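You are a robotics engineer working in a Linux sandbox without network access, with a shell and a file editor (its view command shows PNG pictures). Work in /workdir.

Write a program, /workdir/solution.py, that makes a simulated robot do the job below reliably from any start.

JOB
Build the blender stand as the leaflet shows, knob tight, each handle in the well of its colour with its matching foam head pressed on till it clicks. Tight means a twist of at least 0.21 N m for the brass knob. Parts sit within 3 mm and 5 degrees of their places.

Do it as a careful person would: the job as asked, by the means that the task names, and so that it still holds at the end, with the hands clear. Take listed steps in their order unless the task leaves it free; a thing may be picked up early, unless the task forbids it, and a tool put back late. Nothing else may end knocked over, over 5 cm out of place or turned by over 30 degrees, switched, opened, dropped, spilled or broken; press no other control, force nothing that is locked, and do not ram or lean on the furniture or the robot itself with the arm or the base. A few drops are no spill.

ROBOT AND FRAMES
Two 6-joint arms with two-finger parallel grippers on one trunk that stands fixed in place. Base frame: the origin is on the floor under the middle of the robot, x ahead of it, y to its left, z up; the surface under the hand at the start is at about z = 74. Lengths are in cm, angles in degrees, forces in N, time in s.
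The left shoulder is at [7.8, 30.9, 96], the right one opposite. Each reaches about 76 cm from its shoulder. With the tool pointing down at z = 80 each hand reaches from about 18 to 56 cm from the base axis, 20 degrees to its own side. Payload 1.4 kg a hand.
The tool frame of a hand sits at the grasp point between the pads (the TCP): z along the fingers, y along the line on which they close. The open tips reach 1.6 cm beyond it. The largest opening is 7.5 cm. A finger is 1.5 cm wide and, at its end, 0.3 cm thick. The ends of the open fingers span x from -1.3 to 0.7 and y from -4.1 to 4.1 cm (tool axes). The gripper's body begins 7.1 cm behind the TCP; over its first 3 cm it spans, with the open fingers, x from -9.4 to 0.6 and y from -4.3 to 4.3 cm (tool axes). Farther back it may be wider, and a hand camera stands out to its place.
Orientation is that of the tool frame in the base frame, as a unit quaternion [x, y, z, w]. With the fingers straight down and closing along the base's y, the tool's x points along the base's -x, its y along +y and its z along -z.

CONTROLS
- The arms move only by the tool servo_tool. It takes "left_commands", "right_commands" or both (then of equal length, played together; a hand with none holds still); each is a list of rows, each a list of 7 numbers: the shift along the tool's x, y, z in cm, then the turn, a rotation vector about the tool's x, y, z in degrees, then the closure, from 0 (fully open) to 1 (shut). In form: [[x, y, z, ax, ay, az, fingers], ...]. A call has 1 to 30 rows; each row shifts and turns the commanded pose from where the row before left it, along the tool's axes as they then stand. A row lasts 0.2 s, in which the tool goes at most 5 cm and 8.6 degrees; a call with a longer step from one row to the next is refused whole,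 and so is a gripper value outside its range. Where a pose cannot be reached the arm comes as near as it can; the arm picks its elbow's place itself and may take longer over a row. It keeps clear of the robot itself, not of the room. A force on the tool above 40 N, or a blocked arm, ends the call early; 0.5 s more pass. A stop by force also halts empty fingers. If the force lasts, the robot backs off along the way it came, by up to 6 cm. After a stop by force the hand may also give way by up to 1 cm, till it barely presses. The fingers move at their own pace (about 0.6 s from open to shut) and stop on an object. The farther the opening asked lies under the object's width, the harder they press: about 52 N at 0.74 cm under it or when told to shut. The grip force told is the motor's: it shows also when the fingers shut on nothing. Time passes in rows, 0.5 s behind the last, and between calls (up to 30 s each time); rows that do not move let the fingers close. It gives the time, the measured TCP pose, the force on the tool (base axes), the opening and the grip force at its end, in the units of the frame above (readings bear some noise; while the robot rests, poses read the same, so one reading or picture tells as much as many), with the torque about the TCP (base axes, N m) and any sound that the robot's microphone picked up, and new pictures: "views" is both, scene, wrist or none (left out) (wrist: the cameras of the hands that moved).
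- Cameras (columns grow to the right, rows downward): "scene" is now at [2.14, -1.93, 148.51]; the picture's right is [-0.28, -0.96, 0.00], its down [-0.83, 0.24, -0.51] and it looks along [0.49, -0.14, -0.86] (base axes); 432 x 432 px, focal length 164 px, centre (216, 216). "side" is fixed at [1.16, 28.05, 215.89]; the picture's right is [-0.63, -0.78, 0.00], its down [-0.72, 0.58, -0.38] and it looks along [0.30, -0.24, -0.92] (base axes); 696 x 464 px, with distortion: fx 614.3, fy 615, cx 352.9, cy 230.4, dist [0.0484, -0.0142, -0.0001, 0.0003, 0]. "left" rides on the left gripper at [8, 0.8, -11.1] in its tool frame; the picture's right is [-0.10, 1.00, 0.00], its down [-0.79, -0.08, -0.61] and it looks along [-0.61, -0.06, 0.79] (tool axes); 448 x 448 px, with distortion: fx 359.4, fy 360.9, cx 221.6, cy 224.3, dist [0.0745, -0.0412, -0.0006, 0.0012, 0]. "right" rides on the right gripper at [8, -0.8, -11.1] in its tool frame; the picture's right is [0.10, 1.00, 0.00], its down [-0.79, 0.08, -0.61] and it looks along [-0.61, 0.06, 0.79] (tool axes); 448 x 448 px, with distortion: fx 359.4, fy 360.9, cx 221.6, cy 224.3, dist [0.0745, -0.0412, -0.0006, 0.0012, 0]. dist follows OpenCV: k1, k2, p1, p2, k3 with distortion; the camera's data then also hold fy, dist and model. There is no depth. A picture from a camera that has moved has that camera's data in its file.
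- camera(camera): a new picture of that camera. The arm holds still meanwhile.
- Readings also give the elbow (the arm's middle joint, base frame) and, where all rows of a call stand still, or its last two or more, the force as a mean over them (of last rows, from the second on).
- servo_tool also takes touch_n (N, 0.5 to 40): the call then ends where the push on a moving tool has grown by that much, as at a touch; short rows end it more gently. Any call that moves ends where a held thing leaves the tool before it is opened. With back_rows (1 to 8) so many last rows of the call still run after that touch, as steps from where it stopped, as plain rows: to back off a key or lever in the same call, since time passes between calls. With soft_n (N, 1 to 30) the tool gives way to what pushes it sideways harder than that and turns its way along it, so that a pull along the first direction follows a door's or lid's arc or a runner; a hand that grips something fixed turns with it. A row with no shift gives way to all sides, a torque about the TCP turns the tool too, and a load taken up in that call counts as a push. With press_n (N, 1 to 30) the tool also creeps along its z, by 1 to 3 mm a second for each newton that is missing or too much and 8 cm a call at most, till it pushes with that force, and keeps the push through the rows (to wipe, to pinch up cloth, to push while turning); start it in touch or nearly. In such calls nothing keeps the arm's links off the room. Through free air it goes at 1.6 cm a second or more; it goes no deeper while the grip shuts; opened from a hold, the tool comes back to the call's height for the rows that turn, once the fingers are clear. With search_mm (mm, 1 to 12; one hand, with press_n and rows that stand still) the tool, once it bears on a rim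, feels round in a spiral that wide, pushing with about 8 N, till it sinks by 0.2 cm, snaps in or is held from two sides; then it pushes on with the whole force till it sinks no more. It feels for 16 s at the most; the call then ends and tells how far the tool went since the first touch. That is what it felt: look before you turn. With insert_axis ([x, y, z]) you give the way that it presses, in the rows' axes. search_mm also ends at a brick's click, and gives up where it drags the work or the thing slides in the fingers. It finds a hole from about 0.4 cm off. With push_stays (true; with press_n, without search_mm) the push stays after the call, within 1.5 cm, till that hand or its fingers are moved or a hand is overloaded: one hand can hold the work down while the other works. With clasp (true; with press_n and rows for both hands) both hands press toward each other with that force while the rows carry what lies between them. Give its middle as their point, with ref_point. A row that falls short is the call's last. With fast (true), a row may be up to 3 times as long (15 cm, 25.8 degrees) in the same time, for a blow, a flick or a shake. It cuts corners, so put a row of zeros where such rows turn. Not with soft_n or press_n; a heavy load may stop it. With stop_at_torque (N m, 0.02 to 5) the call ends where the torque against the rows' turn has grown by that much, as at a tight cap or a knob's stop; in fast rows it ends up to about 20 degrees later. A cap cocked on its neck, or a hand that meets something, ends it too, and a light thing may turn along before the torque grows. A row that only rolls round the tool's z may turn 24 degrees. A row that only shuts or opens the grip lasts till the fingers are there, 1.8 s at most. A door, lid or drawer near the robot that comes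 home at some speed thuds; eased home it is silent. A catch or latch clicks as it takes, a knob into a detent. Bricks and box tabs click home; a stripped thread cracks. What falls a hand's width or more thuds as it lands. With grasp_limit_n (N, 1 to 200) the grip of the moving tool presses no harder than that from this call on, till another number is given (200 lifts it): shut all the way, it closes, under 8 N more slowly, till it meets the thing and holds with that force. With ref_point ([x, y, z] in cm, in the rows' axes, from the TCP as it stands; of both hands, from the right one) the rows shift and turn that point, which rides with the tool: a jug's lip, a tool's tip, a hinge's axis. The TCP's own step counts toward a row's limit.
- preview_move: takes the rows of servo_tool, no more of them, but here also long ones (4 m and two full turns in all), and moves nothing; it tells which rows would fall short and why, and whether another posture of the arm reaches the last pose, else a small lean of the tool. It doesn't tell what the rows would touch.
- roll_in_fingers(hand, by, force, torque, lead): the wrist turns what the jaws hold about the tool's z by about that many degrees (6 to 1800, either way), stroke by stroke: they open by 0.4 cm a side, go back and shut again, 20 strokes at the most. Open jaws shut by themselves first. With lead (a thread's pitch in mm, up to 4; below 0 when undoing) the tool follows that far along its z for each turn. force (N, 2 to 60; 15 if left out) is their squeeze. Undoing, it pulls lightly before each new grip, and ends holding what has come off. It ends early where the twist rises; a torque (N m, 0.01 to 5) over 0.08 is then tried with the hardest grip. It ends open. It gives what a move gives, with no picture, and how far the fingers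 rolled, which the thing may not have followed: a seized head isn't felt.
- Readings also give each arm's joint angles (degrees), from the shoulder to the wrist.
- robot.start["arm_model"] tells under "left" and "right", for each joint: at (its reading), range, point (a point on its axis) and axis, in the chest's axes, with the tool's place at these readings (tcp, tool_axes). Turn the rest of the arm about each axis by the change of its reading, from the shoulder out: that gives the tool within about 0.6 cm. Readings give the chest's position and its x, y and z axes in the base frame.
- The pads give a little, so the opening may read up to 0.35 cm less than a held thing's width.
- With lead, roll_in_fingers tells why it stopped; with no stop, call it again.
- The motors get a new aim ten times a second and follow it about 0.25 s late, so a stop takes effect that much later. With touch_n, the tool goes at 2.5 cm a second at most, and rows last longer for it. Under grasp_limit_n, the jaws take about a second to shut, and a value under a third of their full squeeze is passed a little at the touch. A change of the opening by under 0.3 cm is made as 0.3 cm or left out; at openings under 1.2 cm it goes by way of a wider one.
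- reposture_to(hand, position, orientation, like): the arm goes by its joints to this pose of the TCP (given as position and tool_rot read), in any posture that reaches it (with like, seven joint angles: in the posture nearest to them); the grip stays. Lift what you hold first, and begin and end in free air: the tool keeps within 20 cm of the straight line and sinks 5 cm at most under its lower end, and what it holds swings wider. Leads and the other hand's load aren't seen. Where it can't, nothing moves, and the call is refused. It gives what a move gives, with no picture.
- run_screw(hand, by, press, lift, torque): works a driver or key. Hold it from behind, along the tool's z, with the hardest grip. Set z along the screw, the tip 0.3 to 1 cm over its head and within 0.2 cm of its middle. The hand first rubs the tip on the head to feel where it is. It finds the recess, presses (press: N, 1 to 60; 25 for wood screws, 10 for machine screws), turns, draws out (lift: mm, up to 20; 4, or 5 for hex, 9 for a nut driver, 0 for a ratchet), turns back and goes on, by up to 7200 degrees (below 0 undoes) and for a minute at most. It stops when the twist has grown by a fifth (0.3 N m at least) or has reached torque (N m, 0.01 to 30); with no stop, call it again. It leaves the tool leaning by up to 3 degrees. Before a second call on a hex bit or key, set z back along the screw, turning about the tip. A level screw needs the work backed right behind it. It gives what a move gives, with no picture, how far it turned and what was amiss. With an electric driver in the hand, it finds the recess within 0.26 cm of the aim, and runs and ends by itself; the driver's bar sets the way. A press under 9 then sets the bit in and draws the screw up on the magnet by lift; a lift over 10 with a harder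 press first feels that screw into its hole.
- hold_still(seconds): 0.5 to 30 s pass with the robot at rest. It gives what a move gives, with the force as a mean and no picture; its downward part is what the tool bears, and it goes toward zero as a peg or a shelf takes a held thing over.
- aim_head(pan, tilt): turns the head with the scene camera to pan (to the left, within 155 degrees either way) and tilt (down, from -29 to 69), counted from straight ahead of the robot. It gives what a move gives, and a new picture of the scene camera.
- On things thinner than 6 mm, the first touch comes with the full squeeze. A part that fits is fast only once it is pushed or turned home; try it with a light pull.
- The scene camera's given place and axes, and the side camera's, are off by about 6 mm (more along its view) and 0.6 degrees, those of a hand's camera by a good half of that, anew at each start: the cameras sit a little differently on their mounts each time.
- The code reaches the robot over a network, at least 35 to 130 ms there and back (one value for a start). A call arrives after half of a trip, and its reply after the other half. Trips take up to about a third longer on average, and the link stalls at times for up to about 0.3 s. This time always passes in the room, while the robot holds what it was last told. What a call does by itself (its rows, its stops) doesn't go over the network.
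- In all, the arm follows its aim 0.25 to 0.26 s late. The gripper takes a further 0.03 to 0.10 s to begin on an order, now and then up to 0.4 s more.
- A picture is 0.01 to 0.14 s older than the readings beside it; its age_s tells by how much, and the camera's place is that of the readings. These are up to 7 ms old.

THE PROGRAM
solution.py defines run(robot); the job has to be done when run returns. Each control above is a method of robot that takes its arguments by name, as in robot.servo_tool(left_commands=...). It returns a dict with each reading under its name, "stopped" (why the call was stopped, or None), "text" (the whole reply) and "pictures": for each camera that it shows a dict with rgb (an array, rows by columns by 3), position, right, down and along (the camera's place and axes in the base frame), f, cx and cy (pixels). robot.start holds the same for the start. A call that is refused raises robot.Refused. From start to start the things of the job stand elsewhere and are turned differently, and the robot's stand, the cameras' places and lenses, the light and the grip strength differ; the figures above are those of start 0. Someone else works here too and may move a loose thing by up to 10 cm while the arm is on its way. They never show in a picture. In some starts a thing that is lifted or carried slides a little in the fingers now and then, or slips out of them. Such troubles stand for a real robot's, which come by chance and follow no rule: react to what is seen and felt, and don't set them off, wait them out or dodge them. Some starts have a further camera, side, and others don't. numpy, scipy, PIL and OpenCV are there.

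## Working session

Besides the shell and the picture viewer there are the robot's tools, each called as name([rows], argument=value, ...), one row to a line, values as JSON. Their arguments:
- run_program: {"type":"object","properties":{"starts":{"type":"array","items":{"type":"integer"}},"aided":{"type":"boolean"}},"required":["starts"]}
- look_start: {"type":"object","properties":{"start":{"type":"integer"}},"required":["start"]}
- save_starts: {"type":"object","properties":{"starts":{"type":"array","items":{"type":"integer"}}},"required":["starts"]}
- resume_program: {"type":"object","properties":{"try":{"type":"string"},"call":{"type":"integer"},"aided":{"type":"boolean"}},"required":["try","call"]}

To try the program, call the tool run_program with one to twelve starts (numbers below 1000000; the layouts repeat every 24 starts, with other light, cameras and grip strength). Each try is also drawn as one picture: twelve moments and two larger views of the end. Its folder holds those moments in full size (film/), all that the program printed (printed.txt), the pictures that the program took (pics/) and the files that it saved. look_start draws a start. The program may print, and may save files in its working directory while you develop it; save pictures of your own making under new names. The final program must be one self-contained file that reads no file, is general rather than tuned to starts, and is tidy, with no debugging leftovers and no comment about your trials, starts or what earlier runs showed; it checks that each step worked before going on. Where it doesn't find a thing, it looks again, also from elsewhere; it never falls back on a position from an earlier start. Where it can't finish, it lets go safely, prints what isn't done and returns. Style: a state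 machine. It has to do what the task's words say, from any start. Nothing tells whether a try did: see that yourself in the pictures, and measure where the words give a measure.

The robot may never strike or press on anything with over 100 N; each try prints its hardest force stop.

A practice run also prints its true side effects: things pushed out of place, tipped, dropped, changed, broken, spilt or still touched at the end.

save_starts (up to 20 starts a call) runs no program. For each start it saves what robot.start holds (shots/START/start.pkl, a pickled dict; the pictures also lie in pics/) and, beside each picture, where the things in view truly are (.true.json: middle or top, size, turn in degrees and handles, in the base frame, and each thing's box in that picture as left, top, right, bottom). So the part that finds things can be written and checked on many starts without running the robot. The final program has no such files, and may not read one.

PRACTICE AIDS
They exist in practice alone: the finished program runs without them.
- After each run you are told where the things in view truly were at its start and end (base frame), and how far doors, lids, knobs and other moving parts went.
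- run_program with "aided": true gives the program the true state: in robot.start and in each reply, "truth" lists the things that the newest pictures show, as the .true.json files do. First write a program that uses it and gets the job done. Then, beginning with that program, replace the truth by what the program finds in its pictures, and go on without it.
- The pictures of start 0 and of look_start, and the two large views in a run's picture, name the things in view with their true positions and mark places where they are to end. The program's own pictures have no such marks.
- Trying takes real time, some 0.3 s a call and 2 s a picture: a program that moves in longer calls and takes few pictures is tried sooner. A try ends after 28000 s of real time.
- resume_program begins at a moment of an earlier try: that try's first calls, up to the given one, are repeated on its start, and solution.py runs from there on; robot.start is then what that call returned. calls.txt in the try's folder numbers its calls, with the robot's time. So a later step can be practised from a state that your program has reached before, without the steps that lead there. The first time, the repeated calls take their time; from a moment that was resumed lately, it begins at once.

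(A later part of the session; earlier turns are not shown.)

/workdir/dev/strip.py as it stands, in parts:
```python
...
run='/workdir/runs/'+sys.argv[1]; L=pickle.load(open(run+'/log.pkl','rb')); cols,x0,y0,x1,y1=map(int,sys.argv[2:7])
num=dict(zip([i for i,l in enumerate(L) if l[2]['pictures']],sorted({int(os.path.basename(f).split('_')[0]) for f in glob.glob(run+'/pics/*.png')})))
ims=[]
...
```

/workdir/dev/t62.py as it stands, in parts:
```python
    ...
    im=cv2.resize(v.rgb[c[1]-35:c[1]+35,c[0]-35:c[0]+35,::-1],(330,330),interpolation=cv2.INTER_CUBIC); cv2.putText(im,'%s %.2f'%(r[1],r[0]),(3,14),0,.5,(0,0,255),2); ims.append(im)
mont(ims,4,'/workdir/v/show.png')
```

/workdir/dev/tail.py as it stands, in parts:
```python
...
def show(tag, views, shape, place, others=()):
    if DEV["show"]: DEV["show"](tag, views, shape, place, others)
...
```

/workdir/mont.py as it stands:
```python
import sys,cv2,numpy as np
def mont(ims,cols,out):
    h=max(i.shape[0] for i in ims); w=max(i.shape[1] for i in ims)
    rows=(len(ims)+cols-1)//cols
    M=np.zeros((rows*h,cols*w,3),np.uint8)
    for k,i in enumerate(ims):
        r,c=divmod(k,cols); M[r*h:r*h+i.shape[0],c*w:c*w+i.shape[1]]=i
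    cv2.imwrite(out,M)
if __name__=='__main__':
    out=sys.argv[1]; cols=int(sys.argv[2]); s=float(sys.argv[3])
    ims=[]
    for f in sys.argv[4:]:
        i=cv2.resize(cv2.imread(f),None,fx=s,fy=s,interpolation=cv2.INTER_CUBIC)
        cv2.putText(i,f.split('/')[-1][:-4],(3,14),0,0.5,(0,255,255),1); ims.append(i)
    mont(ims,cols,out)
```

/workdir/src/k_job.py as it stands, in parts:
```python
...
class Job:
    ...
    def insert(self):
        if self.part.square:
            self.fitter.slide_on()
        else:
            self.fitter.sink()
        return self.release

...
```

run_program(starts=[300,301,302,303,304,305,306,307,308,309,310,311])

```text
start 300: the program ran to its end; ended at 2463 s after 1262 calls; force stops 0; side effects: none; picture: runs/030_start300/film.png
truly, at the start (base frame, cm): thick spacer middle [46.9, 30.7, 76.5], turned 61.0 degrees; holed disc middle [51.1, -18.7, 76.0], turned -44.0 degrees; slim sleeve middle [25.2, 15.7, 76.8], turned -142.0 degrees; red blender handle middle [35.7, 34.8, 79.0], turned -46.0 degrees; orange blender handle middle [58.4, 27.5, 79.0], turned -140.0 degrees; yellow blender handle middle [53.3, 15.2, 79.0], turned -93.0 degrees; green blender handle middle [62.3, 21.1, 77.5], turned 126.0 degrees; teal blender handle middle [51.8, 25.6, 79.0], turned 15.0 degrees; blue blender handle middle [30.3, 4.7, 79.0], turned 49.0 degrees; purple blender handle middle [25.7, 22.6, 79.0], turned 147.0 degrees; pink blender handle middle [25.8, 32.4, 79.0], turned -121.0 degrees; brass knob middle [48.0, 15.4, 75.8], turned -170.0 degrees; red foam head middle [29.2, -8.2, 75.9], turned 1.0 degrees; orange foam head middle [34.3, -32.0, 75.6], turned -56.0 degrees; yellow foam head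 middle [36.2, -21.4, 75.9], turned 94.0 degrees; green foam head middle [30.7, -19.0, 75.9], turned -116.0 degrees
truly, at the end (base frame, cm): thick spacer middle [46.0, 3.0, 78.3], turned -1.0 degrees; holed disc middle [46.0, 3.0, 81.2], turned -1.0 degrees; slim sleeve middle [46.0, 3.1, 84.4], turned 179.0 degrees; red blender handle middle [39.7, 3.1, 80.2], turned -84.0 degrees; orange blender handle middle [41.5, -1.3, 80.2], turned -172.0 degrees; yellow blender handle middle [45.8, -3.2, 80.2], turned -131.0 degrees; green blender handle middle [50.3, -1.5, 80.2], turned 174.0 degrees; teal blender handle middle [52.1, 2.9, 80.2], turned -5.0 degrees; blue blender handle middle [50.4, 7.3, 80.2], turned 35.0 degrees; purple blender handle middle [46.1, 9.2, 80.2], turned 143.0 degrees; pink blender handle middle [41.7, 7.4, 80.2], turned -122.0 degrees; brass knob middle [46.0, 3.0, 87.4], turned -169.0 degrees; red foam head middle [39.7, 3.1, 84.9], turned 18.0 degrees; orange foam head middle [41.5, -1.3, 85.0], turned 10.0 degrees; yellow foam head middle [45.8, -3.2, 85.1], turned 104.0 degrees; green foam head middle [50.3, -1.5, 85.0], turned -125.0 degrees
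The stand is built.

start 301: the program ran to its end; ended at 2390 s after 1186 calls; force stops 0; side effects: none; picture: runs/030_start301/film.png
truly, at the start (base frame, cm): thick spacer middle [58.3, 15.2, 76.5], turned -29.0 degrees; holed disc middle [53.6, -30.8, 76.0], turned -177.0 degrees; slim sleeve middle [46.2, 17.4, 76.8], turned -96.0 degrees; red blender handle middle [51.2, 9.9, 79.0], turned 77.0 degrees; orange blender handle middle [34.2, 17.6, 79.0], turned -66.0 degrees; yellow blender handle middle [30.5, 2.2, 79.0], turned -90.0 degrees; green blender handle middle [42.1, 11.0, 79.0], turned -75.0 degrees; teal blender handle middle [25.8, 5.3, 79.0], turned 37.0 degrees; blue blender handle middle [44.9, 4.4, 79.0], turned -90.0 degrees; purple blender handle middle [34.1, 13.1, 79.0], turned -1.0 degrees; pink blender handle middle [60.0, 4.1, 78.2], turned 60.0 degrees; brass knob middle [53.0, 3.0, 75.8], turned -90.0 degrees; red foam head middle [39.4, -25.7, 75.9], turned -124.0 degrees; orange foam head middle [33.8, -35.5, 75.9], turned -166.0 degrees; yellow foam head middle [28.3, -12.7, 75.9], turned -157.0 degrees; green foam head middle [30.8, -27.7, 75.9], turned 57.0 degrees
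truly, at the end (base frame, cm): thick spacer middle [46.0, -12.0, 78.3], turned 0.0 degrees; holed disc middle [46.1, -12.0, 81.2], turned 179.0 degrees; slim sleeve middle [46.0, -12.0, 84.4], turned -91.0 degrees; red blender handle middle [39.8, -11.9, 80.2], turned 32.0 degrees; orange blender handle middle [41.6, -16.3, 80.2], turned -101.0 degrees; yellow blender handle middle [45.9, -18.2, 80.2], turned -131.0 degrees; green blender handle middle [50.3, -16.4, 80.2], turned -65.0 degrees; teal blender handle middle [52.2, -12.1, 80.2], turned -4.0 degrees; blue blender handle middle [50.5, -7.7, 80.2], turned -111.0 degrees; purple blender handle middle [46.1, -5.8, 80.2], turned -4.0 degrees; pink blender handle middle [41.7, -7.6, 80.2], turned 34.0 degrees; brass knob middle [46.0, -12.0, 87.4], turned -95.0 degrees; red foam head middle [39.9, -12.0, 85.0], turned -113.0 degrees; orange foam head middle [41.7, -16.3, 85.1], turned -141.0 degrees; yellow foam head middle [46.0, -18.2, 85.1], turned -168.0 degrees; green foam head middle [50.4, -16.4, 85.1], turned 38.0 degrees
Trouble: the yellow head isn't where it was.
The stand is built.

start 302: the program ran to its end; ended at 2474 s after 1281 calls; force stops 0; side effects: none; picture: runs/030_start302/film.png
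truly, at the start (base frame, cm): thick spacer middle [41.7, 20.6, 76.5], turned -33.0 degrees; holed disc middle [56.8, -22.4, 76.0], turned -74.0 degrees; slim sleeve middle [66.2, 2.8, 75.1], turned -76.0 degrees; red blender handle middle [52.4, 25.9, 79.0], turned -9.0 degrees; orange blender handle middle [30.8, 19.4, 79.0], turned -72.0 degrees; yellow blender handle middle [35.1, 6.9, 79.0], turned -48.0 degrees; green blender handle middle [41.4, 29.8, 79.0], turned 27.0 degrees; teal blender handle middle [64.9, 10.0, 78.2], turned -55.0 degrees; blue blender handle middle [47.1, 12.5, 79.0], turned 64.0 degrees; purple blender handle middle [47.4, 27.3, 79.0], turned 139.0 degrees; pink blender handle middle [51.5, 19.8, 79.0], turned 66.0 degrees; brass knob middle [53.4, 14.1, 75.8], turned -158.0 degrees; red foam head middle [33.3, -5.9, 75.9], turned -96.0 degrees; orange foam head middle [50.9, -36.8, 75.7], turned 178.0 degrees; yellow foam head middle [55.5, -35.6, 75.9], turned 136.0 degrees; green foam head middle [36.2, -19.3, 75.9], turned -176.0 degrees
truly, at the end (base frame, cm): thick spacer middle [51.1, -2.0, 78.3], turned -90.0 degrees; holed disc middle [51.1, -2.0, 81.2], turned -90.0 degrees; slim sleeve middle [51.1, -2.0, 84.4], turned -2.0 degrees; red blender handle middle [44.8, -2.0, 80.2], turned -33.0 degrees; orange blender handle middle [46.7, -6.4, 80.2], turned -102.0 degrees; yellow blender handle middle [51.0, -8.2, 80.2], turned -52.0 degrees; green blender handle middle [55.3, -6.4, 80.2], turned -11.0 degrees; teal blender handle middle [57.2, -2.1, 80.2], turned -143.0 degrees; blue blender handle middle [55.4, 2.4, 80.2], turned 41.0 degrees; purple blender handle middle [51.0, 4.2, 80.2], turned 94.0 degrees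; pink blender handle middle [46.7, 2.4, 80.2], turned 43.0 degrees; brass knob middle [51.0, -2.0, 87.4], turned -179.0 degrees; red foam head middle [44.8, -2.0, 85.0], turned -67.0 degrees; orange foam head middle [46.8, -6.4, 85.1], turned -101.0 degrees; yellow foam head middle [51.1, -8.2, 85.1], turned 158.0 degrees; green foam head middle [55.3, -6.4, 85.0], turned -161.0 degrees
The stand is built.

start 303: the program ran to its end; ended at 1207 s after 610 calls; force stops 0; side effects: none; picture: runs/030_start303/film.png
truly, at the start (base frame, cm): thick spacer middle [56.2, 20.6, 76.5], turned 174.0 degrees; holed disc middle [59.5, -25.5, 76.0], turned -90.0 degrees; slim sleeve middle [68.3, 13.2, 76.8], turned -84.0 degrees; red blender handle middle [68.3, 27.2, 79.0], turned 166.0 degrees; orange blender handle middle [36.5, 30.5, 79.0], turned 120.0 degrees; yellow blender handle middle [45.5, 13.7, 79.0], turned 125.0 degrees; green blender handle middle [35.9, 24.5, 79.0], turned 149.0 degrees; teal blender handle middle [59.1, 27.3, 79.0], turned 136.0 degrees; blue blender handle middle [58.2, 11.1, 79.0], turned -147.0 degrees; purple blender handle middle [57.1, 15.9, 79.0], turned 139.0 degrees; pink blender handle middle [35.5, 9.8, 79.0], turned -35.0 degrees; brass knob middle [63.0, 13.0, 75.8], turned -90.0 degrees; red foam head middle [46.1, -18.6, 75.9], turned -177.0 degrees; orange foam head middle [46.3, -23.8, 75.9], turned 64.0 degrees; yellow foam head middle [42.7, -9.7, 75.9], turned -75.0 degrees; green foam head middle [37.0, -1.6, 75.9], turned 9.0 degrees
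truly, at the end (base frame, cm): thick spacer middle [55.2, -4.2, 78.3], turned 158.0 degrees; holed disc middle [55.2, -4.3, 81.2], turned -111.0 degrees; slim sleeve middle [55.3, -4.2, 84.4], turned -111.0 degrees; red blender handle middle [68.3, 27.2, 79.0], turned 166.0 degrees; orange blender handle middle [36.5, 30.5, 79.0], turned 120.0 degrees; yellow blender handle middle [45.5, 13.7, 79.0], turned 125.0 degrees; green blender handle middle [35.9, 24.5, 79.0], turned 149.0 degrees; teal blender handle middle [59.1, 27.3, 79.0], turned 136.0 degrees; blue blender handle middle [41.8, -3.8, 79.0], turned -150.0 degrees; purple blender handle middle [57.1, 15.9, 79.0], turned 139.0 degrees; pink blender handle middle [35.5, 9.8, 79.0], turned -35.0 degrees; brass knob middle [55.2, -4.2, 87.5], turned 100.0 degrees; red foam head middle [46.1, -18.6, 75.9], turned -177.0 degrees; orange foam head middle [46.3, -23.8, 75.9], turned 64.0 degrees; yellow foam head middle [42.7, -9.7, 75.9], turned -75.0 degrees; green foam head middle [37.0, -1.6, 75.9], turned 9.0 degrees
Trouble: the right arm was stopped (stopped in row 6 (right hand): the held thing left the tool; the commanded pose is now the measured one).
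Trouble: the fingers missed the knob.
Trouble: the knob is nowhere to be seen.
Trouble: the knob is nowhere to be seen.
Trouble: the knob isn't where it was.
Trouble: the knob isn't where it was.
Trouble: the knob isn't where it was.
Trouble: the hand met something on its way to the knob.
Not done: knob, teal handle, blue handle, purple handle, pink handle, red handle, orange handle, yellow handle, green handle, teal head, blue head, purple head, pink head, red head, orange head, yellow head, green head.

start 304: the program ran to its end; ended at 2938 s after 1492 calls; force stops 0; side effects: none; picture: runs/030_start304/film.png
truly, at the start (base frame, cm): thick spacer middle [40.3, 24.5, 76.5], turned -46.0 degrees; holed disc middle [68.0, -20.4, 76.0], turned -80.0 degrees; slim sleeve middle [73.1, 23.3, 76.8], turned -176.0 degrees; red blender handle middle [75.0, 32.3, 78.2], turned 166.0 degrees; orange blender handle middle [41.6, 12.4, 79.0], turned 102.0 degrees; yellow blender handle middle [62.6, 21.5, 79.0], turned 26.0 degrees; green blender handle middle [45.2, 1.7, 79.0], turned 69.0 degrees; teal blender handle middle [70.3, 32.1, 79.0], turned 117.0 degrees; blue blender handle middle [44.2, 17.5, 79.0], turned 171.0 degrees; purple blender handle middle [50.8, 31.4, 79.0], turned 7.0 degrees; pink blender handle middle [59.9, 36.0, 79.0], turned 155.0 degrees; brass knob middle [68.0, 23.0, 75.8], turned -90.0 degrees; red foam head middle [40.4, 2.1, 75.9], turned 81.0 degrees; orange foam head middle [73.9, -4.0, 75.9], turned 92.0 degrees; yellow foam head middle [51.7, -5.4, 75.9], turned -126.0 degrees; green foam head middle [50.1, -11.6, 75.9], turned -38.0 degrees
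truly, at the end (base frame, cm): thick spacer middle [61.1, 8.1, 78.3], turned -90.0 degrees; holed disc middle [61.1, 8.2, 81.2], turned -90.0 degrees; slim sleeve middle [61.1, 8.1, 84.4], turned 179.0 degrees; red blender handle middle [54.9, 8.1, 80.2], turned 136.0 degrees; orange blender handle middle [56.8, 3.7, 80.2], turned 98.0 degrees; yellow blender handle middle [61.0, 1.9, 80.2], turned 30.0 degrees; green blender handle middle [65.4, 3.8, 80.2], turned 56.0 degrees; teal blender handle middle [67.2, 8.2, 80.2], turned 100.0 degrees; blue blender handle middle [65.4, 12.6, 80.2], turned 146.0 degrees; purple blender handle middle [61.0, 14.4, 80.2], turned -13.0 degrees; pink blender handle middle [56.6, 12.5, 80.2], turned 126.0 degrees; brass knob middle [61.1, 8.1, 87.4], turned -113.0 degrees; red foam head middle [54.9, 8.2, 85.0], turned 103.0 degrees; orange foam head middle [77.3, 1.2, 75.4], turned -108.0 degrees; yellow foam head middle [61.1, 2.0, 85.0], turned -105.0 degrees; green foam head middle [65.4, 3.8, 85.1], turned -42.0 degrees
Trouble: no way to take the orange head.
Trouble: the left arm was stopped (stopped in row 3 (left hand): the arm was blocked (hand on something outside); the commanded pose is now the measured one).
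Trouble: no way to take the orange head.
Trouble: no way to take the orange head.
Trouble: no way to take the orange head.
Trouble: no way to take the orange head.
Trouble: no way to take the orange head.
Trouble: no way to take the orange head.
Not done: orange head.

start 305: the program ran to its end; ended at 2610 s after 1401 calls; force stops 0; side effects: none; picture: runs/030_start305/film.png
truly, at the start (base frame, cm): thick spacer middle [50.4, 13.2, 76.5], turned -156.0 degrees; holed disc middle [51.6, -46.2, 76.0], turned 92.0 degrees; slim sleeve middle [61.1, 2.9, 76.1], turned -160.0 degrees; red blender handle middle [25.5, 0.6, 79.0], turned -53.0 degrees; orange blender handle middle [57.9, 16.9, 79.0], turned -151.0 degrees; yellow blender handle middle [30.5, 2.3, 79.0], turned -90.0 degrees; green blender handle middle [26.2, -8.6, 79.0], turned 12.0 degrees; teal blender handle middle [37.5, 17.5, 79.0], turned 44.0 degrees; blue blender handle middle [29.7, -14.0, 79.0], turned 11.0 degrees; purple blender handle middle [47.8, 6.9, 79.0], turned -118.0 degrees; pink blender handle middle [45.4, 17.5, 79.0], turned 70.0 degrees; brass knob middle [53.0, 3.0, 75.8], turned -90.0 degrees; red foam head middle [31.5, -35.8, 75.9], turned 17.0 degrees; orange foam head middle [40.1, -47.1, 75.6], turned 105.0 degrees; yellow foam head middle [57.6, -30.7, 75.9], turned 175.0 degrees; green foam head middle [45.8, -30.0, 75.9], turned 134.0 degrees
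truly, at the end (base frame, cm): thick spacer middle [46.0, -11.9, 78.3], turned 89.0 degrees; holed disc middle [45.9, -11.9, 81.2], turned 179.0 degrees; slim sleeve middle [46.0, -11.9, 84.4], turned 178.0 degrees; red blender handle middle [39.8, -11.9, 80.2], turned -87.0 degrees; orange blender handle middle [41.5, -16.2, 80.2], turned -177.0 degrees; yellow blender handle middle [45.8, -18.1, 80.2], turned -132.0 degrees; green blender handle middle [50.2, -16.4, 80.2], turned -37.0 degrees; teal blender handle middle [52.0, -12.0, 80.2], turned 9.0 degrees; blue blender handle middle [50.4, -7.6, 80.2], turned -4.0 degrees; purple blender handle middle [46.0, -5.7, 80.2], turned -132.0 degrees; pink blender handle middle [41.6, -7.5, 80.2], turned 36.0 degrees; brass knob middle [45.9, -11.9, 87.4], turned -117.0 degrees; red foam head middle [39.8, -11.8, 85.0], turned 116.0 degrees; orange foam head middle [41.5, -16.3, 85.0], turned 174.0 degrees; yellow foam head middle [45.8, -18.1, 85.0], turned -169.0 degrees; green foam head middle [50.2, -16.4, 85.0], turned 170.0 degrees
The stand is built.

start 306: the program ran to its end; ended at 2438 s after 1242 calls; force stops 0; side effects: none; picture: runs/030_start306/film.png
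truly, at the start (base frame, cm): thick spacer middle [47.4, 14.9, 76.5], turned 1.0 degrees; holed disc middle [46.4, -20.2, 76.0], turned 0.0 degrees; slim sleeve middle [58.0, 16.0, 76.8], turned 15.0 degrees; red blender handle middle [57.8, 21.0, 79.0], turned 100.0 degrees; orange blender handle middle [25.5, 29.8, 79.0], turned -84.0 degrees; yellow blender handle middle [29.3, 6.2, 79.0], turned -54.0 degrees; green blender handle middle [50.4, 27.0, 79.0], turned -128.0 degrees; teal blender handle middle [26.1, 23.8, 79.0], turned 170.0 degrees; blue blender handle middle [40.0, 12.2, 79.0], turned -90.0 degrees; purple blender handle middle [45.1, 27.0, 79.0], turned -115.0 degrees; pink blender handle middle [46.7, 19.5, 79.0], turned -31.0 degrees; brass knob middle [51.8, 12.8, 75.8], turned -178.0 degrees; red foam head middle [35.6, -32.0, 75.9], turned 32.0 degrees; orange foam head middle [24.5, -36.9, 75.6], turned -31.0 degrees; yellow foam head middle [23.8, -11.4, 75.6], turned 111.0 degrees; green foam head middle [33.1, -26.8, 75.9], turned 94.0 degrees
truly, at the end (base frame, cm): thick spacer middle [46.1, -2.0, 78.3], turned -92.0 degrees; holed disc middle [46.1, -2.0, 81.2], turned -1.0 degrees; slim sleeve middle [46.1, -2.0, 84.4], turned -92.0 degrees; red blender handle middle [39.9, -1.9, 80.2], turned 80.0 degrees; orange blender handle middle [41.6, -6.3, 80.2], turned -149.0 degrees; yellow blender handle middle [46.0, -8.2, 80.2], turned -71.0 degrees; green blender handle middle [50.4, -6.5, 80.2], turned -156.0 degrees; teal blender handle middle [52.2, -2.1, 80.2], turned 114.0 degrees; blue blender handle middle [50.5, 2.3, 80.2], turned -112.0 degrees; purple blender handle middle [46.2, 4.2, 80.2], turned -154.0 degrees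; pink blender handle middle [41.8, 2.4, 80.2], turned -57.0 degrees; brass knob middle [46.1, -2.0, 87.4], turned 145.0 degrees; red foam head middle [39.9, -1.9, 85.0], turned 104.0 degrees; orange foam head middle [41.6, -6.4, 85.1], turned -21.0 degrees; yellow foam head middle [46.0, -8.2, 85.0], turned 73.0 degrees; green foam head middle [50.4, -6.5, 85.0], turned 94.0 degrees
The stand is built.

start 307: the program ran to its end; ended at 2713 s after 1492 calls; force stops 0; side effects: none; picture: runs/030_start307/film.png
truly, at the start (base frame, cm): thick spacer middle [52.0, 16.2, 76.5], turned -71.0 degrees; holed disc middle [54.5, -30.5, 76.0], turned -90.0 degrees; slim sleeve middle [63.4, 13.0, 76.8], turned -73.0 degrees; red blender handle middle [42.3, 17.5, 79.0], turned 101.0 degrees; orange blender handle middle [41.7, 22.1, 79.0], turned -157.0 degrees; yellow blender handle middle [34.1, -3.2, 79.0], turned -29.0 degrees; green blender handle middle [52.3, 10.6, 79.0], turned 102.0 degrees; teal blender handle middle [28.2, 28.4, 78.2], turned -116.0 degrees; blue blender handle middle [41.2, 7.8, 79.0], turned 99.0 degrees; purple blender handle middle [31.1, 17.4, 79.0], turned 180.0 degrees; pink blender handle middle [51.8, 20.6, 79.0], turned -177.0 degrees; brass knob middle [58.0, 8.0, 75.8], turned -90.0 degrees; red foam head middle [35.2, -16.1, 75.9], turned 109.0 degrees; orange foam head middle [36.9, -31.2, 75.9], turned 135.0 degrees; yellow foam head middle [44.0, -41.8, 75.7], turned 175.0 degrees; green foam head middle [30.3, -23.6, 75.9], turned -79.0 degrees
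truly, at the end (base frame, cm): thick spacer middle [51.0, -7.0, 78.3], turned 87.0 degrees; holed disc middle [51.1, -6.9, 81.2], turned -91.0 degrees; slim sleeve middle [51.1, -7.0, 84.4], turned -91.0 degrees; red blender handle middle [44.8, -6.8, 80.2], turned 90.0 degrees; orange blender handle middle [46.7, -11.2, 80.2], turned -170.0 degrees; yellow blender handle middle [50.9, -13.1, 80.2], turned -56.0 degrees; green blender handle middle [55.3, -11.4, 80.2], turned 109.0 degrees; teal blender handle middle [57.2, -7.0, 80.2], turned -101.0 degrees; blue blender handle middle [55.5, -2.6, 80.2], turned 81.0 degrees; purple blender handle middle [51.1, -0.7, 80.2], turned 172.0 degrees; pink blender handle middle [46.7, -2.5, 80.2], turned 151.0 degrees; brass knob middle [51.0, -6.9, 87.4], turned -108.0 degrees; red foam head middle [44.9, -6.8, 85.0], turned 141.0 degrees; orange foam head middle [46.7, -11.2, 84.9], turned 152.0 degrees; yellow foam head middle [50.9, -13.1, 85.0], turned -109.0 degrees; green foam head middle [55.3, -11.3, 85.0], turned -102.0 degrees
The stand is built.

start 308: the program ran to its end; ended at 2376 s after 1232 calls; force stops 0; side effects: none; picture: runs/030_start308/film.png
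truly, at the start (base frame, cm): thick spacer middle [59.8, 34.9, 76.5], turned -53.0 degrees; holed disc middle [54.5, -20.5, 76.0], turned -90.0 degrees; slim sleeve middle [60.4, 25.0, 76.8], turned 93.0 degrees; red blender handle middle [38.1, 32.2, 79.0], turned 86.0 degrees; orange blender handle middle [40.2, 28.1, 79.0], turned -8.0 degrees; yellow blender handle middle [35.1, 7.0, 79.0], turned -118.0 degrees; green blender handle middle [48.3, 22.5, 79.0], turned -104.0 degrees; teal blender handle middle [32.4, 25.0, 79.0], turned -5.0 degrees; blue blender handle middle [36.3, 13.1, 79.0], turned -99.0 degrees; purple blender handle middle [38.2, -7.3, 79.0], turned -47.0 degrees; pink blender handle middle [53.4, 23.8, 79.0], turned 176.0 degrees; brass knob middle [54.8, 17.2, 75.8], turned 22.0 degrees; red foam head middle [31.9, -15.9, 75.9], turned -9.0 degrees; orange foam head middle [43.8, -32.0, 75.6], turned -97.0 degrees; yellow foam head middle [29.1, -22.7, 75.6], turned -99.0 degrees; green foam head middle [30.2, -7.3, 75.9], turned -60.0 degrees
truly, at the end (base frame, cm): thick spacer middle [51.0, 3.1, 78.3], turned -90.0 degrees; holed disc middle [51.0, 3.1, 81.2], turned -92.0 degrees; slim sleeve middle [51.0, 3.1, 84.4], turned 88.0 degrees; red blender handle middle [44.8, 3.3, 80.2], turned 57.0 degrees; orange blender handle middle [46.4, -1.2, 80.2], turned -6.0 degrees; yellow blender handle middle [50.8, -3.1, 80.2], turned -122.0 degrees; green blender handle middle [55.3, -1.4, 80.2], turned -117.0 degrees; teal blender handle middle [57.1, 3.0, 80.2], turned 77.0 degrees; blue blender handle middle [55.4, 7.4, 80.2], turned -118.0 degrees; purple blender handle middle [51.1, 9.3, 80.2], turned 9.0 degrees; pink blender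 handle middle [46.7, 7.6, 80.2], turned 156.0 degrees; brass knob middle [51.0, 3.1, 87.4], turned 41.0 degrees; red foam head middle [44.8, 3.2, 85.0], turned 8.0 degrees; orange foam head middle [46.5, -1.2, 85.1], turned -29.0 degrees; yellow foam head middle [50.8, -3.1, 85.0], turned -4.0 degrees; green foam head middle [55.3, -1.4, 85.0], turned -87.0 degrees
The stand is built.

start 309: the program ran to its end; ended at 2517 s after 1307 calls; force stops 0; side effects: none; picture: runs/030_start309/film.png
truly, at the start (base frame, cm): thick spacer middle [58.8, -0.5, 76.5], turned -75.0 degrees; holed disc middle [49.5, -30.5, 76.0], turned -90.0 degrees; slim sleeve middle [25.4, 5.6, 76.8], turned -106.0 degrees; red blender handle middle [46.7, 15.4, 79.0], turned 4.0 degrees; orange blender handle middle [27.8, 11.1, 79.0], turned 117.0 degrees; yellow blender handle middle [30.1, 0.6, 79.0], turned -93.0 degrees; green blender handle middle [29.2, -14.9, 79.0], turned -57.0 degrees; teal blender handle middle [25.9, 16.3, 79.0], turned -70.0 degrees; blue blender handle middle [33.6, 9.0, 79.0], turned 50.0 degrees; purple blender handle middle [58.5, 15.0, 79.0], turned 104.0 degrees; pink blender handle middle [33.7, 14.4, 79.0], turned -79.0 degrees; brass knob middle [29.7, -3.7, 75.8], turned 171.0 degrees; red foam head middle [34.0, -24.2, 75.9], turned -4.0 degrees; orange foam head middle [24.2, -27.3, 75.7], turned -12.0 degrees; yellow foam head middle [35.3, -33.5, 75.9], turned -39.0 degrees; green foam head middle [23.8, -12.8, 75.6], turned -120.0 degrees
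truly, at the end (base frame, cm): thick spacer middle [46.0, -6.9, 78.3], turned -91.0 degrees; holed disc middle [46.0, -7.0, 81.2], turned -91.0 degrees; slim sleeve middle [46.0, -7.0, 84.4], turned 177.0 degrees; red blender handle middle [39.9, -6.9, 80.2], turned -16.0 degrees; orange blender handle middle [41.6, -11.3, 80.2], turned 79.0 degrees; yellow blender handle middle [45.9, -13.2, 80.2], turned -129.0 degrees; green blender handle middle [50.4, -11.5, 80.2], turned -87.0 degrees; teal blender handle middle [52.2, -7.1, 80.2], turned -114.0 degrees; blue blender handle middle [50.4, -2.6, 80.2], turned 19.0 degrees; purple blender handle middle [46.1, -0.8, 80.2], turned 78.0 degrees; pink blender handle middle [41.7, -2.6, 80.2], turned -91.0 degrees; brass knob middle [46.0, -7.0, 87.4], turned 112.0 degrees; red foam head middle [39.9, -6.9, 85.0], turned 50.0 degrees; orange foam head middle [41.6, -11.3, 85.0], turned 111.0 degrees; yellow foam head middle [45.9, -13.2, 84.9], turned -10.0 degrees; green foam head middle [50.4, -11.5, 85.0], turned -70.0 degrees
The stand is built.

start 310: the program ran to its end; ended at 2304 s after 1185 calls; force stops 0; side effects: none; picture: runs/030_start310/film.png
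truly, at the start (base frame, cm): thick spacer middle [37.0, 15.2, 76.5], turned -141.0 degrees; holed disc middle [60.7, -37.2, 76.0], turned 94.0 degrees; slim sleeve middle [57.4, 14.2, 76.8], turned 61.0 degrees; red blender handle middle [45.5, 6.3, 79.0], turned 46.0 degrees; orange blender handle middle [35.7, 9.7, 79.0], turned 39.0 degrees; yellow blender handle middle [40.3, -8.4, 79.0], turned -60.0 degrees; green blender handle middle [46.9, 16.1, 79.0], turned -159.0 degrees; teal blender handle middle [36.2, 22.9, 78.2], turned 11.0 degrees; blue blender handle middle [50.0, 2.2, 79.0], turned -90.0 degrees; purple blender handle middle [34.0, 4.8, 78.2], turned -33.0 degrees; pink blender handle middle [69.9, 6.4, 78.2], turned 55.0 degrees; brass knob middle [63.0, 3.0, 75.8], turned -90.0 degrees; red foam head middle [33.7, -6.6, 75.5], turned -15.0 degrees; orange foam head middle [35.6, -47.3, 75.5], turned -104.0 degrees; yellow foam head middle [68.6, -12.7, 75.9], turned -112.0 degrees; green foam head middle [33.7, -18.3, 75.6], turned -86.0 degrees
truly, at the end (base frame, cm): thick spacer middle [56.1, -11.9, 78.3], turned -180.0 degrees; holed disc middle [56.0, -11.9, 81.2], turned 90.0 degrees; slim sleeve middle [56.0, -11.9, 84.4], turned 89.0 degrees; red blender handle middle [49.8, -11.9, 80.2], turned 30.0 degrees; orange blender handle middle [51.6, -16.3, 80.2], turned 9.0 degrees; yellow blender handle middle [55.9, -18.2, 80.2], turned -77.0 degrees; green blender handle middle [60.3, -16.4, 80.2], turned -170.0 degrees; teal blender handle middle [62.2, -12.0, 80.2], turned 25.0 degrees; blue blender handle middle [60.4, -7.6, 80.2], turned -72.0 degrees; purple blender handle middle [56.0, -5.8, 80.2], turned -87.0 degrees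; pink blender handle middle [51.6, -7.6, 80.2], turned 33.0 degrees; brass knob middle [56.0, -12.0, 87.4], turned -98.0 degrees; red foam head middle [49.8, -11.9, 85.0], turned 21.0 degrees; orange foam head middle [51.6, -16.4, 85.0], turned -26.0 degrees; yellow foam head middle [56.0, -18.2, 85.0], turned -98.0 degrees; green foam head middle [60.3, -16.4, 85.0], turned -27.0 degrees
Trouble: the yellow head isn't where it was.
The stand is built.

start 311: the program ran to its end; ended at 1524 s after 801 calls; force stops 0; side effects: none; picture: runs/030_start311/film.png
truly, at the start (base frame, cm): thick spacer middle [51.1, 10.1, 76.5], turned 49.0 degrees; holed disc middle [49.5, -30.5, 76.0], turned -90.0 degrees; slim sleeve middle [58.2, 11.0, 76.8], turned -168.0 degrees; red blender handle middle [27.7, -4.0, 79.0], turned 0.0 degrees; orange blender handle middle [25.2, 16.1, 79.0], turned -110.0 degrees; yellow blender handle middle [31.6, 0.7, 79.0], turned 30.0 degrees; green blender handle middle [59.9, 1.2, 78.2], turned 177.0 degrees; teal blender handle middle [25.9, 1.1, 79.0], turned 177.0 degrees; blue blender handle middle [42.2, 7.5, 79.0], turned -5.0 degrees; purple blender handle middle [25.7, 9.9, 79.0], turned 42.0 degrees; pink blender handle middle [44.2, 18.7, 79.0], turned 156.0 degrees; brass knob middle [36.7, 8.2, 75.8], turned -63.0 degrees; red foam head middle [34.3, -40.9, 75.9], turned 156.0 degrees; orange foam head middle [27.9, -12.3, 75.9], turned -56.0 degrees; yellow foam head middle [34.2, -20.1, 75.9], turned -75.0 degrees; green foam head middle [29.0, -25.5, 75.9], turned -90.0 degrees
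truly, at the end (base frame, cm): thick spacer middle [45.9, -6.7, 78.3], turned -2.0 degrees; holed disc middle [45.9, -6.7, 81.2], turned -92.0 degrees; slim sleeve middle [45.9, -6.6, 84.4], turned 178.0 degrees; red blender handle middle [39.7, -6.5, 80.2], turned -18.0 degrees; orange blender handle middle [25.2, 16.1, 79.0], turned -110.0 degrees; yellow blender handle middle [45.8, -12.9, 80.2], turned -9.0 degrees; green blender handle middle [50.2, -11.2, 80.2], turned -151.0 degrees; teal blender handle middle [52.1, -6.9, 80.2], turned 149.0 degrees; blue blender handle middle [50.5, -2.4, 80.2], turned -33.0 degrees; purple blender handle middle [46.1, -0.5, 80.2], turned 38.0 degrees; pink blender handle middle [41.7, -2.2, 80.2], turned 129.0 degrees; brass knob middle [45.9, -6.7, 87.4], turned -120.0 degrees; red foam head middle [34.3, -40.9, 75.9], turned 156.0 degrees; orange foam head middle [27.9, -12.3, 75.9], turned -56.0 degrees; yellow foam head middle [34.2, -20.1, 75.9], turned -75.0 degrees; green foam head middle [29.0, -25.5, 75.9], turned -90.0 degrees
Trouble: no place for the left camera.
Trouble: no place for the left camera.
Trouble: no place for the left camera.
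Trouble: no place for the left camera.
Trouble: no place for the left camera.
Trouble: no place for the left camera.
Trouble: no place for the left camera.
Trouble: no place for the left camera.
Trouble: no place for the left camera.
Trouble: no place for the left camera.
Trouble: no place for the left camera.
Not done: orange handle, teal head, blue head, purple head, pink head, red head, orange head, yellow head, green head.
```

```bash
cd /workdir; ls runs/030_start303; head -5 runs/030_start303/calls.txt; wc -l runs/030_start30[34]/calls.txt runs/030_start311/calls.txt; tail -3 runs/030_start311/calls.txt | cut -c1-400
```

```text
calls.txt
film
film.png
pics
printed.txt
solution.py
1 0.8 s reposture_to
2 3.5 s servo_tool
3 4.3 s reposture_to
4 7.3 s servo_tool
5 8.4 s aim_head
  610 runs/030_start303/calls.txt
 1492 runs/030_start304/calls.txt
  801 runs/030_start311/calls.txt
 2903 total
799 1511.5 s servo_tool
800 1519.6 s servo_tool
801 1524.0 s servo_tool
```

View /workdir/runs/030_start303/film.png

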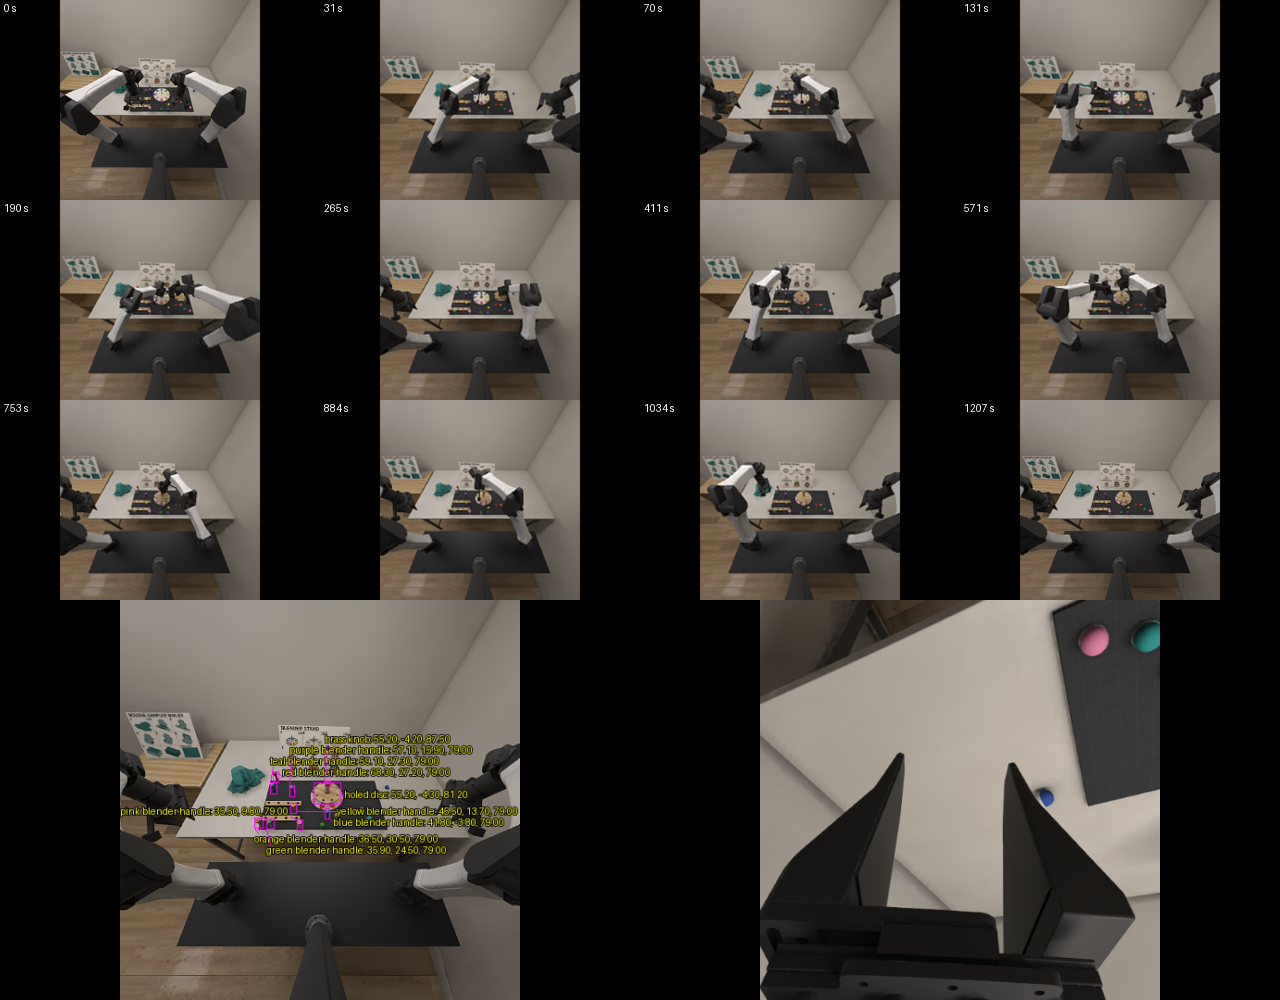

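```bash
cd /workdir; cat > dev/pp.py <<'E'
"""pp.py RUN first last [cols]: the program's pictures by the run's call numbers"""
import sys,glob,os,cv2; sys.path.insert(0,'/workdir')
from mont import mont
run='/workdir/runs/'+sys.argv[1]; a,b=int(sys.argv[2]),int(sys.argv[3]); ims=[]
for f in sorted(glob.glob(run+'/pics/*.png'),key=lambda f:(int(os.path.basename(f).split('_')[0]),f)):
    n=int(os.path.basename(f).split('_')[0])
    if a<=n<=b:
        im=cv2.resize(cv2.imread(f),(340,340)); im=(255*(im/255.)**0.7).astype('uint8'); cv2.putText(im,os.path.basename(f)[:-4],(3,16),0,.6,(0,0,255),2); ims.append(im)
print(len(ims)); mont(ims[:20],5,'/workdir/v/show.png')
E
ls runs/030_start303/pics/*.png | xargs -n1 basename | sort -n | tr '\n' ' ' | sed 's/.png//g' | cut -c600-; echo; awk '$1>330 && $1<480' runs/030_start303/calls.txt | awk '{printf "%s:%s%s ",$1,$2,($4=="servo_tool"?"":"R")}'; cat runs/030_start303/pics/006_scene.json | head -c 600
```

```text
 260_left 260_right 264_left 266_left 268_left 271_left 274_left 282_left 300_left 303_left 306_left 314_left 331_left 333_left 338_right 346_right 351_left 351_right 355_left 355_right 492_right 495_right 497_right 499_right 501_right 503_right 505_right 507_right 509_right 511_right 513_right 515_right 517_right 521_left 523_left 525_left 527_left 529_left 531_left 533_left 536_right 538_right 540_right 542_right 544_right 546_right 548_right 551_right 553_right 555_right 557_right 559_right 561_right 563_right 565_right 567_right 569_right 571_right 574_left 576_left 579_left 581_left 583_left 585_left 587_left 590_right 592_right 594_right 596_right 598_right 600_right 602_right 604_right 606_right 608_right 610_right 613_right 615_right 617_right 619_right 621_right 623_right 625_right 628_right 630_right 632_right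 635_right 637_right 640_right 643_right 645_right 647_right 649_right 651_right 653_right 655_right 657_right 660_right 

331:621.4 332:622.6 333:624.2 334:625.2 335:630.7 336:631.5 337:632.7 338:636.8 339:638.0 340:639.8 341:640.9 342:646.6 343:647.4 344:648.6 345:652.6 346:653.9 347:655.5 348:656.3 349:662.5 350:663.4 351:664.6 352:668.9 353:670.1 354:671.7 355:672.5 356:678.0 357:678.9 358:680.6 359:684.8 360:686.0 361:687.8 362:688.7 363:696.5 364:697.3 365:698.6 366:702.8 367:704.0 368:705.9 369:706.7 370:714.1 371:715.0 372:716.2 373:720.2 374:721.4 375:723.3 376:724.1 377:729.5 378:730.4 379:731.6 380:736.1 381:737.3 382:738.9 383:740.0 384:746.6 385:747.4 386:748.7 387:753.0 388:754.2 389:756.0 390:756.8 391:763.0 392:763.9 393:764.9 394:769.1 395:770.3 396:772.2 397:773.0 398:778.8 399:779.6 400:780.9 401:785.1 402:786.3 403:788.1 404:789.1 405:794.9 406:795.7 407:797.0 408:801.2 409:802.4 410:804.2 411:805.2 412:811.1 413:811.9 414:813.3 415:817.5 416:818.8 417:820.4 418:821.2 419:828.6 420:829.7 421:830.9 422:835.1 423:836.4 424:838.2 425:839.0 426:846.1 427:846.9 428:848.1 429:852.4 430:853.6 431:855.4 432:856.2 433:864.5 434:865.3 435:866.3 436:870.5 437:871.8 438:874.8 439:876.4 440:877.8 441:880.7 442:881.5 443:883.8 444:884.6 445:887.9 446:888.7 447:890.9 448:891.7 449:894.8 450:895.6 451:897.7 452:898.5 453:901.3 454:902.1 455:904.2 456:905.0 457:906.8 458:907.6 459:911.3 460:912.1 461:916.6 462:917.5 463:920.6 464:921.4 465:924.6 466:925.4 467:931.3 468:934.9 469:935.8 470:937.9 471:938.7 472:940.6 473:941.5 474:943.2 475:944.0 476:946.2 477:947.0 478:949.0 479:949.8 {"position": [2.94, 0.0, 149.07], "right": [0.0007, -1.0, 0.0], "down": [-0.8197, -0.0006, -0.5728], "along": [0.5728, 0.0004, -0.8197], "f": 163.0, "cx": 216.0, "cy": 216.0, "age_s": 0.02}
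```

```bash
cd /workdir; python3 dev/pp.py 030_start303 338 517; grep -h "stroke\|turner\|wring" runs/02[23]*/log.txt | awk '{print $2}' | sort | uniq -c; for r in 022_start87 019_start48 023_start86; do grep -h "turner\|wring" runs/$r/log.txt | cut -c1-250; done; grep -h "stroke" runs/022_start87/log.txt | tail -8 | cut -c1-200; grep -l "held thing left" runs/0[12]*/log.txt
```

```text
19
    528 stroke
     23 turner
     34 wring
 308   turner 50.00 -50.00
 517   wring [0 -0.22 -0.02 0.09 0.11 0.16 0.09 0.16 0.16 0.17 0.14 0.10 0.20 0.15 0.17 0.22 0.15 0.11 0.16 0.17 0.10 0.17 0.18 0.14 0.20 0.19 0.18 0.26 0.18 0.24 0.25 0.17 0.16 0.17 0.13 0.21 0.22 0.14 0.09] drag 0.16 F [1.14 0.31 17.05] turned 25.4
 549   wring [0 -0.30 0.03 0.10 0.21 0.27 0.29 0.21 0.24 0.27 0.25 0.26 0.29 0.35 0.28 0.28 0.42 0.37] drag 0.16 F [1.65 0.27 10.96] turned 9.22 miss [0.95 0.12 0.62 -0.98 1.36 -1.73]
 343   turner 60.00 -60.00
 496   wring [0 -0.02 0.15 0.23 0.20 0.21 0.13 0.18 0.24 0.27 0.23 0.30 0.28 0.32 0.34 0.32 0.35 0.35] drag 0.14 F [1.01 -0.80 18.50] turned 9.12 miss [0.35 0.21 0.27 -1.12 -0.15 -1.78]
 375   turner 60.00 -60.00
 549   wring [0 -0.03 0.03 0.06 0.08 0.13 0.22 0.18 0.24 0.15 0.19 0.19 0.26 0.22 0.24 0.20 0.24 0.27 0.24 0.29 0.30 0.28 0.30 0.30 0.20 0.28 0.25 0.23 0.22 0.19 0.14 0.17 0.13 0.09 0.11 0.07 0.09 0.13 0.16] drag 0.16 F [-4.12 -2.30 16.95] turned 24.
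 571   wring [0 0.04 0.16 0.32 0.26 0.28 0.37 0.37] drag 0.16 F [-2.29 -2.60 17.24] turned 1.96 miss [0.46 0.05 0.33 -0.84 0.73 -2.09]
 430   stroke 1739.76 False twist 0.16 F [-8.42 -6.29 3.06] miss [0.63 0.25 0.39 -0.16 1.04 0.11] gap 2.88
 437   stroke 1839.30 False twist 0.19 F [-6.67 -5.30 4.05] miss [0.63 0.30 0.45 -0.31 1.06 0.21] gap 2.88
 444   stroke 1938.60 False twist 0.15 F [-4.96 -4.24 5.86] miss [0.56 0.30 0.35 0.02 1.00 -0.01] gap 2.88
 451   stroke 2037.86 False twist 0.18 F [-5.40 -4.54 5.74] miss [0.40 0.26 0.36 0.04 0.78 -0.03] gap 2.88
 458   stroke 2137.65 False twist 0.17 F [-5.74 -4.98 4.72] miss [0.48 0.27 0.40 -0.31 0.90 0.20] gap 2.88
 465   stroke 2237.02 False twist 0.17 F [-6.19 -4.91 4.71] miss [0.47 0.26 0.42 -0.23 0.89 0.16] gap 2.88
 472   stroke 2302.59 True twist -0.24 F [7.00 4.70 5.40] miss [0.67 0.13 0.25 0.04 1.59 -0.03] gap 2.88
 525   stroke 2348.40 True twist -0.18 F [-3.40 -1.90 0.30] miss [0.48 0.23 0.35 -0.20 0.80 0.13] gap 2.93
runs/010_start3/log.txt
runs/016_start20/log.txt
runs/017_start15/log.txt
runs/019_start58/log.txt
runs/022_start79/log.txt
```

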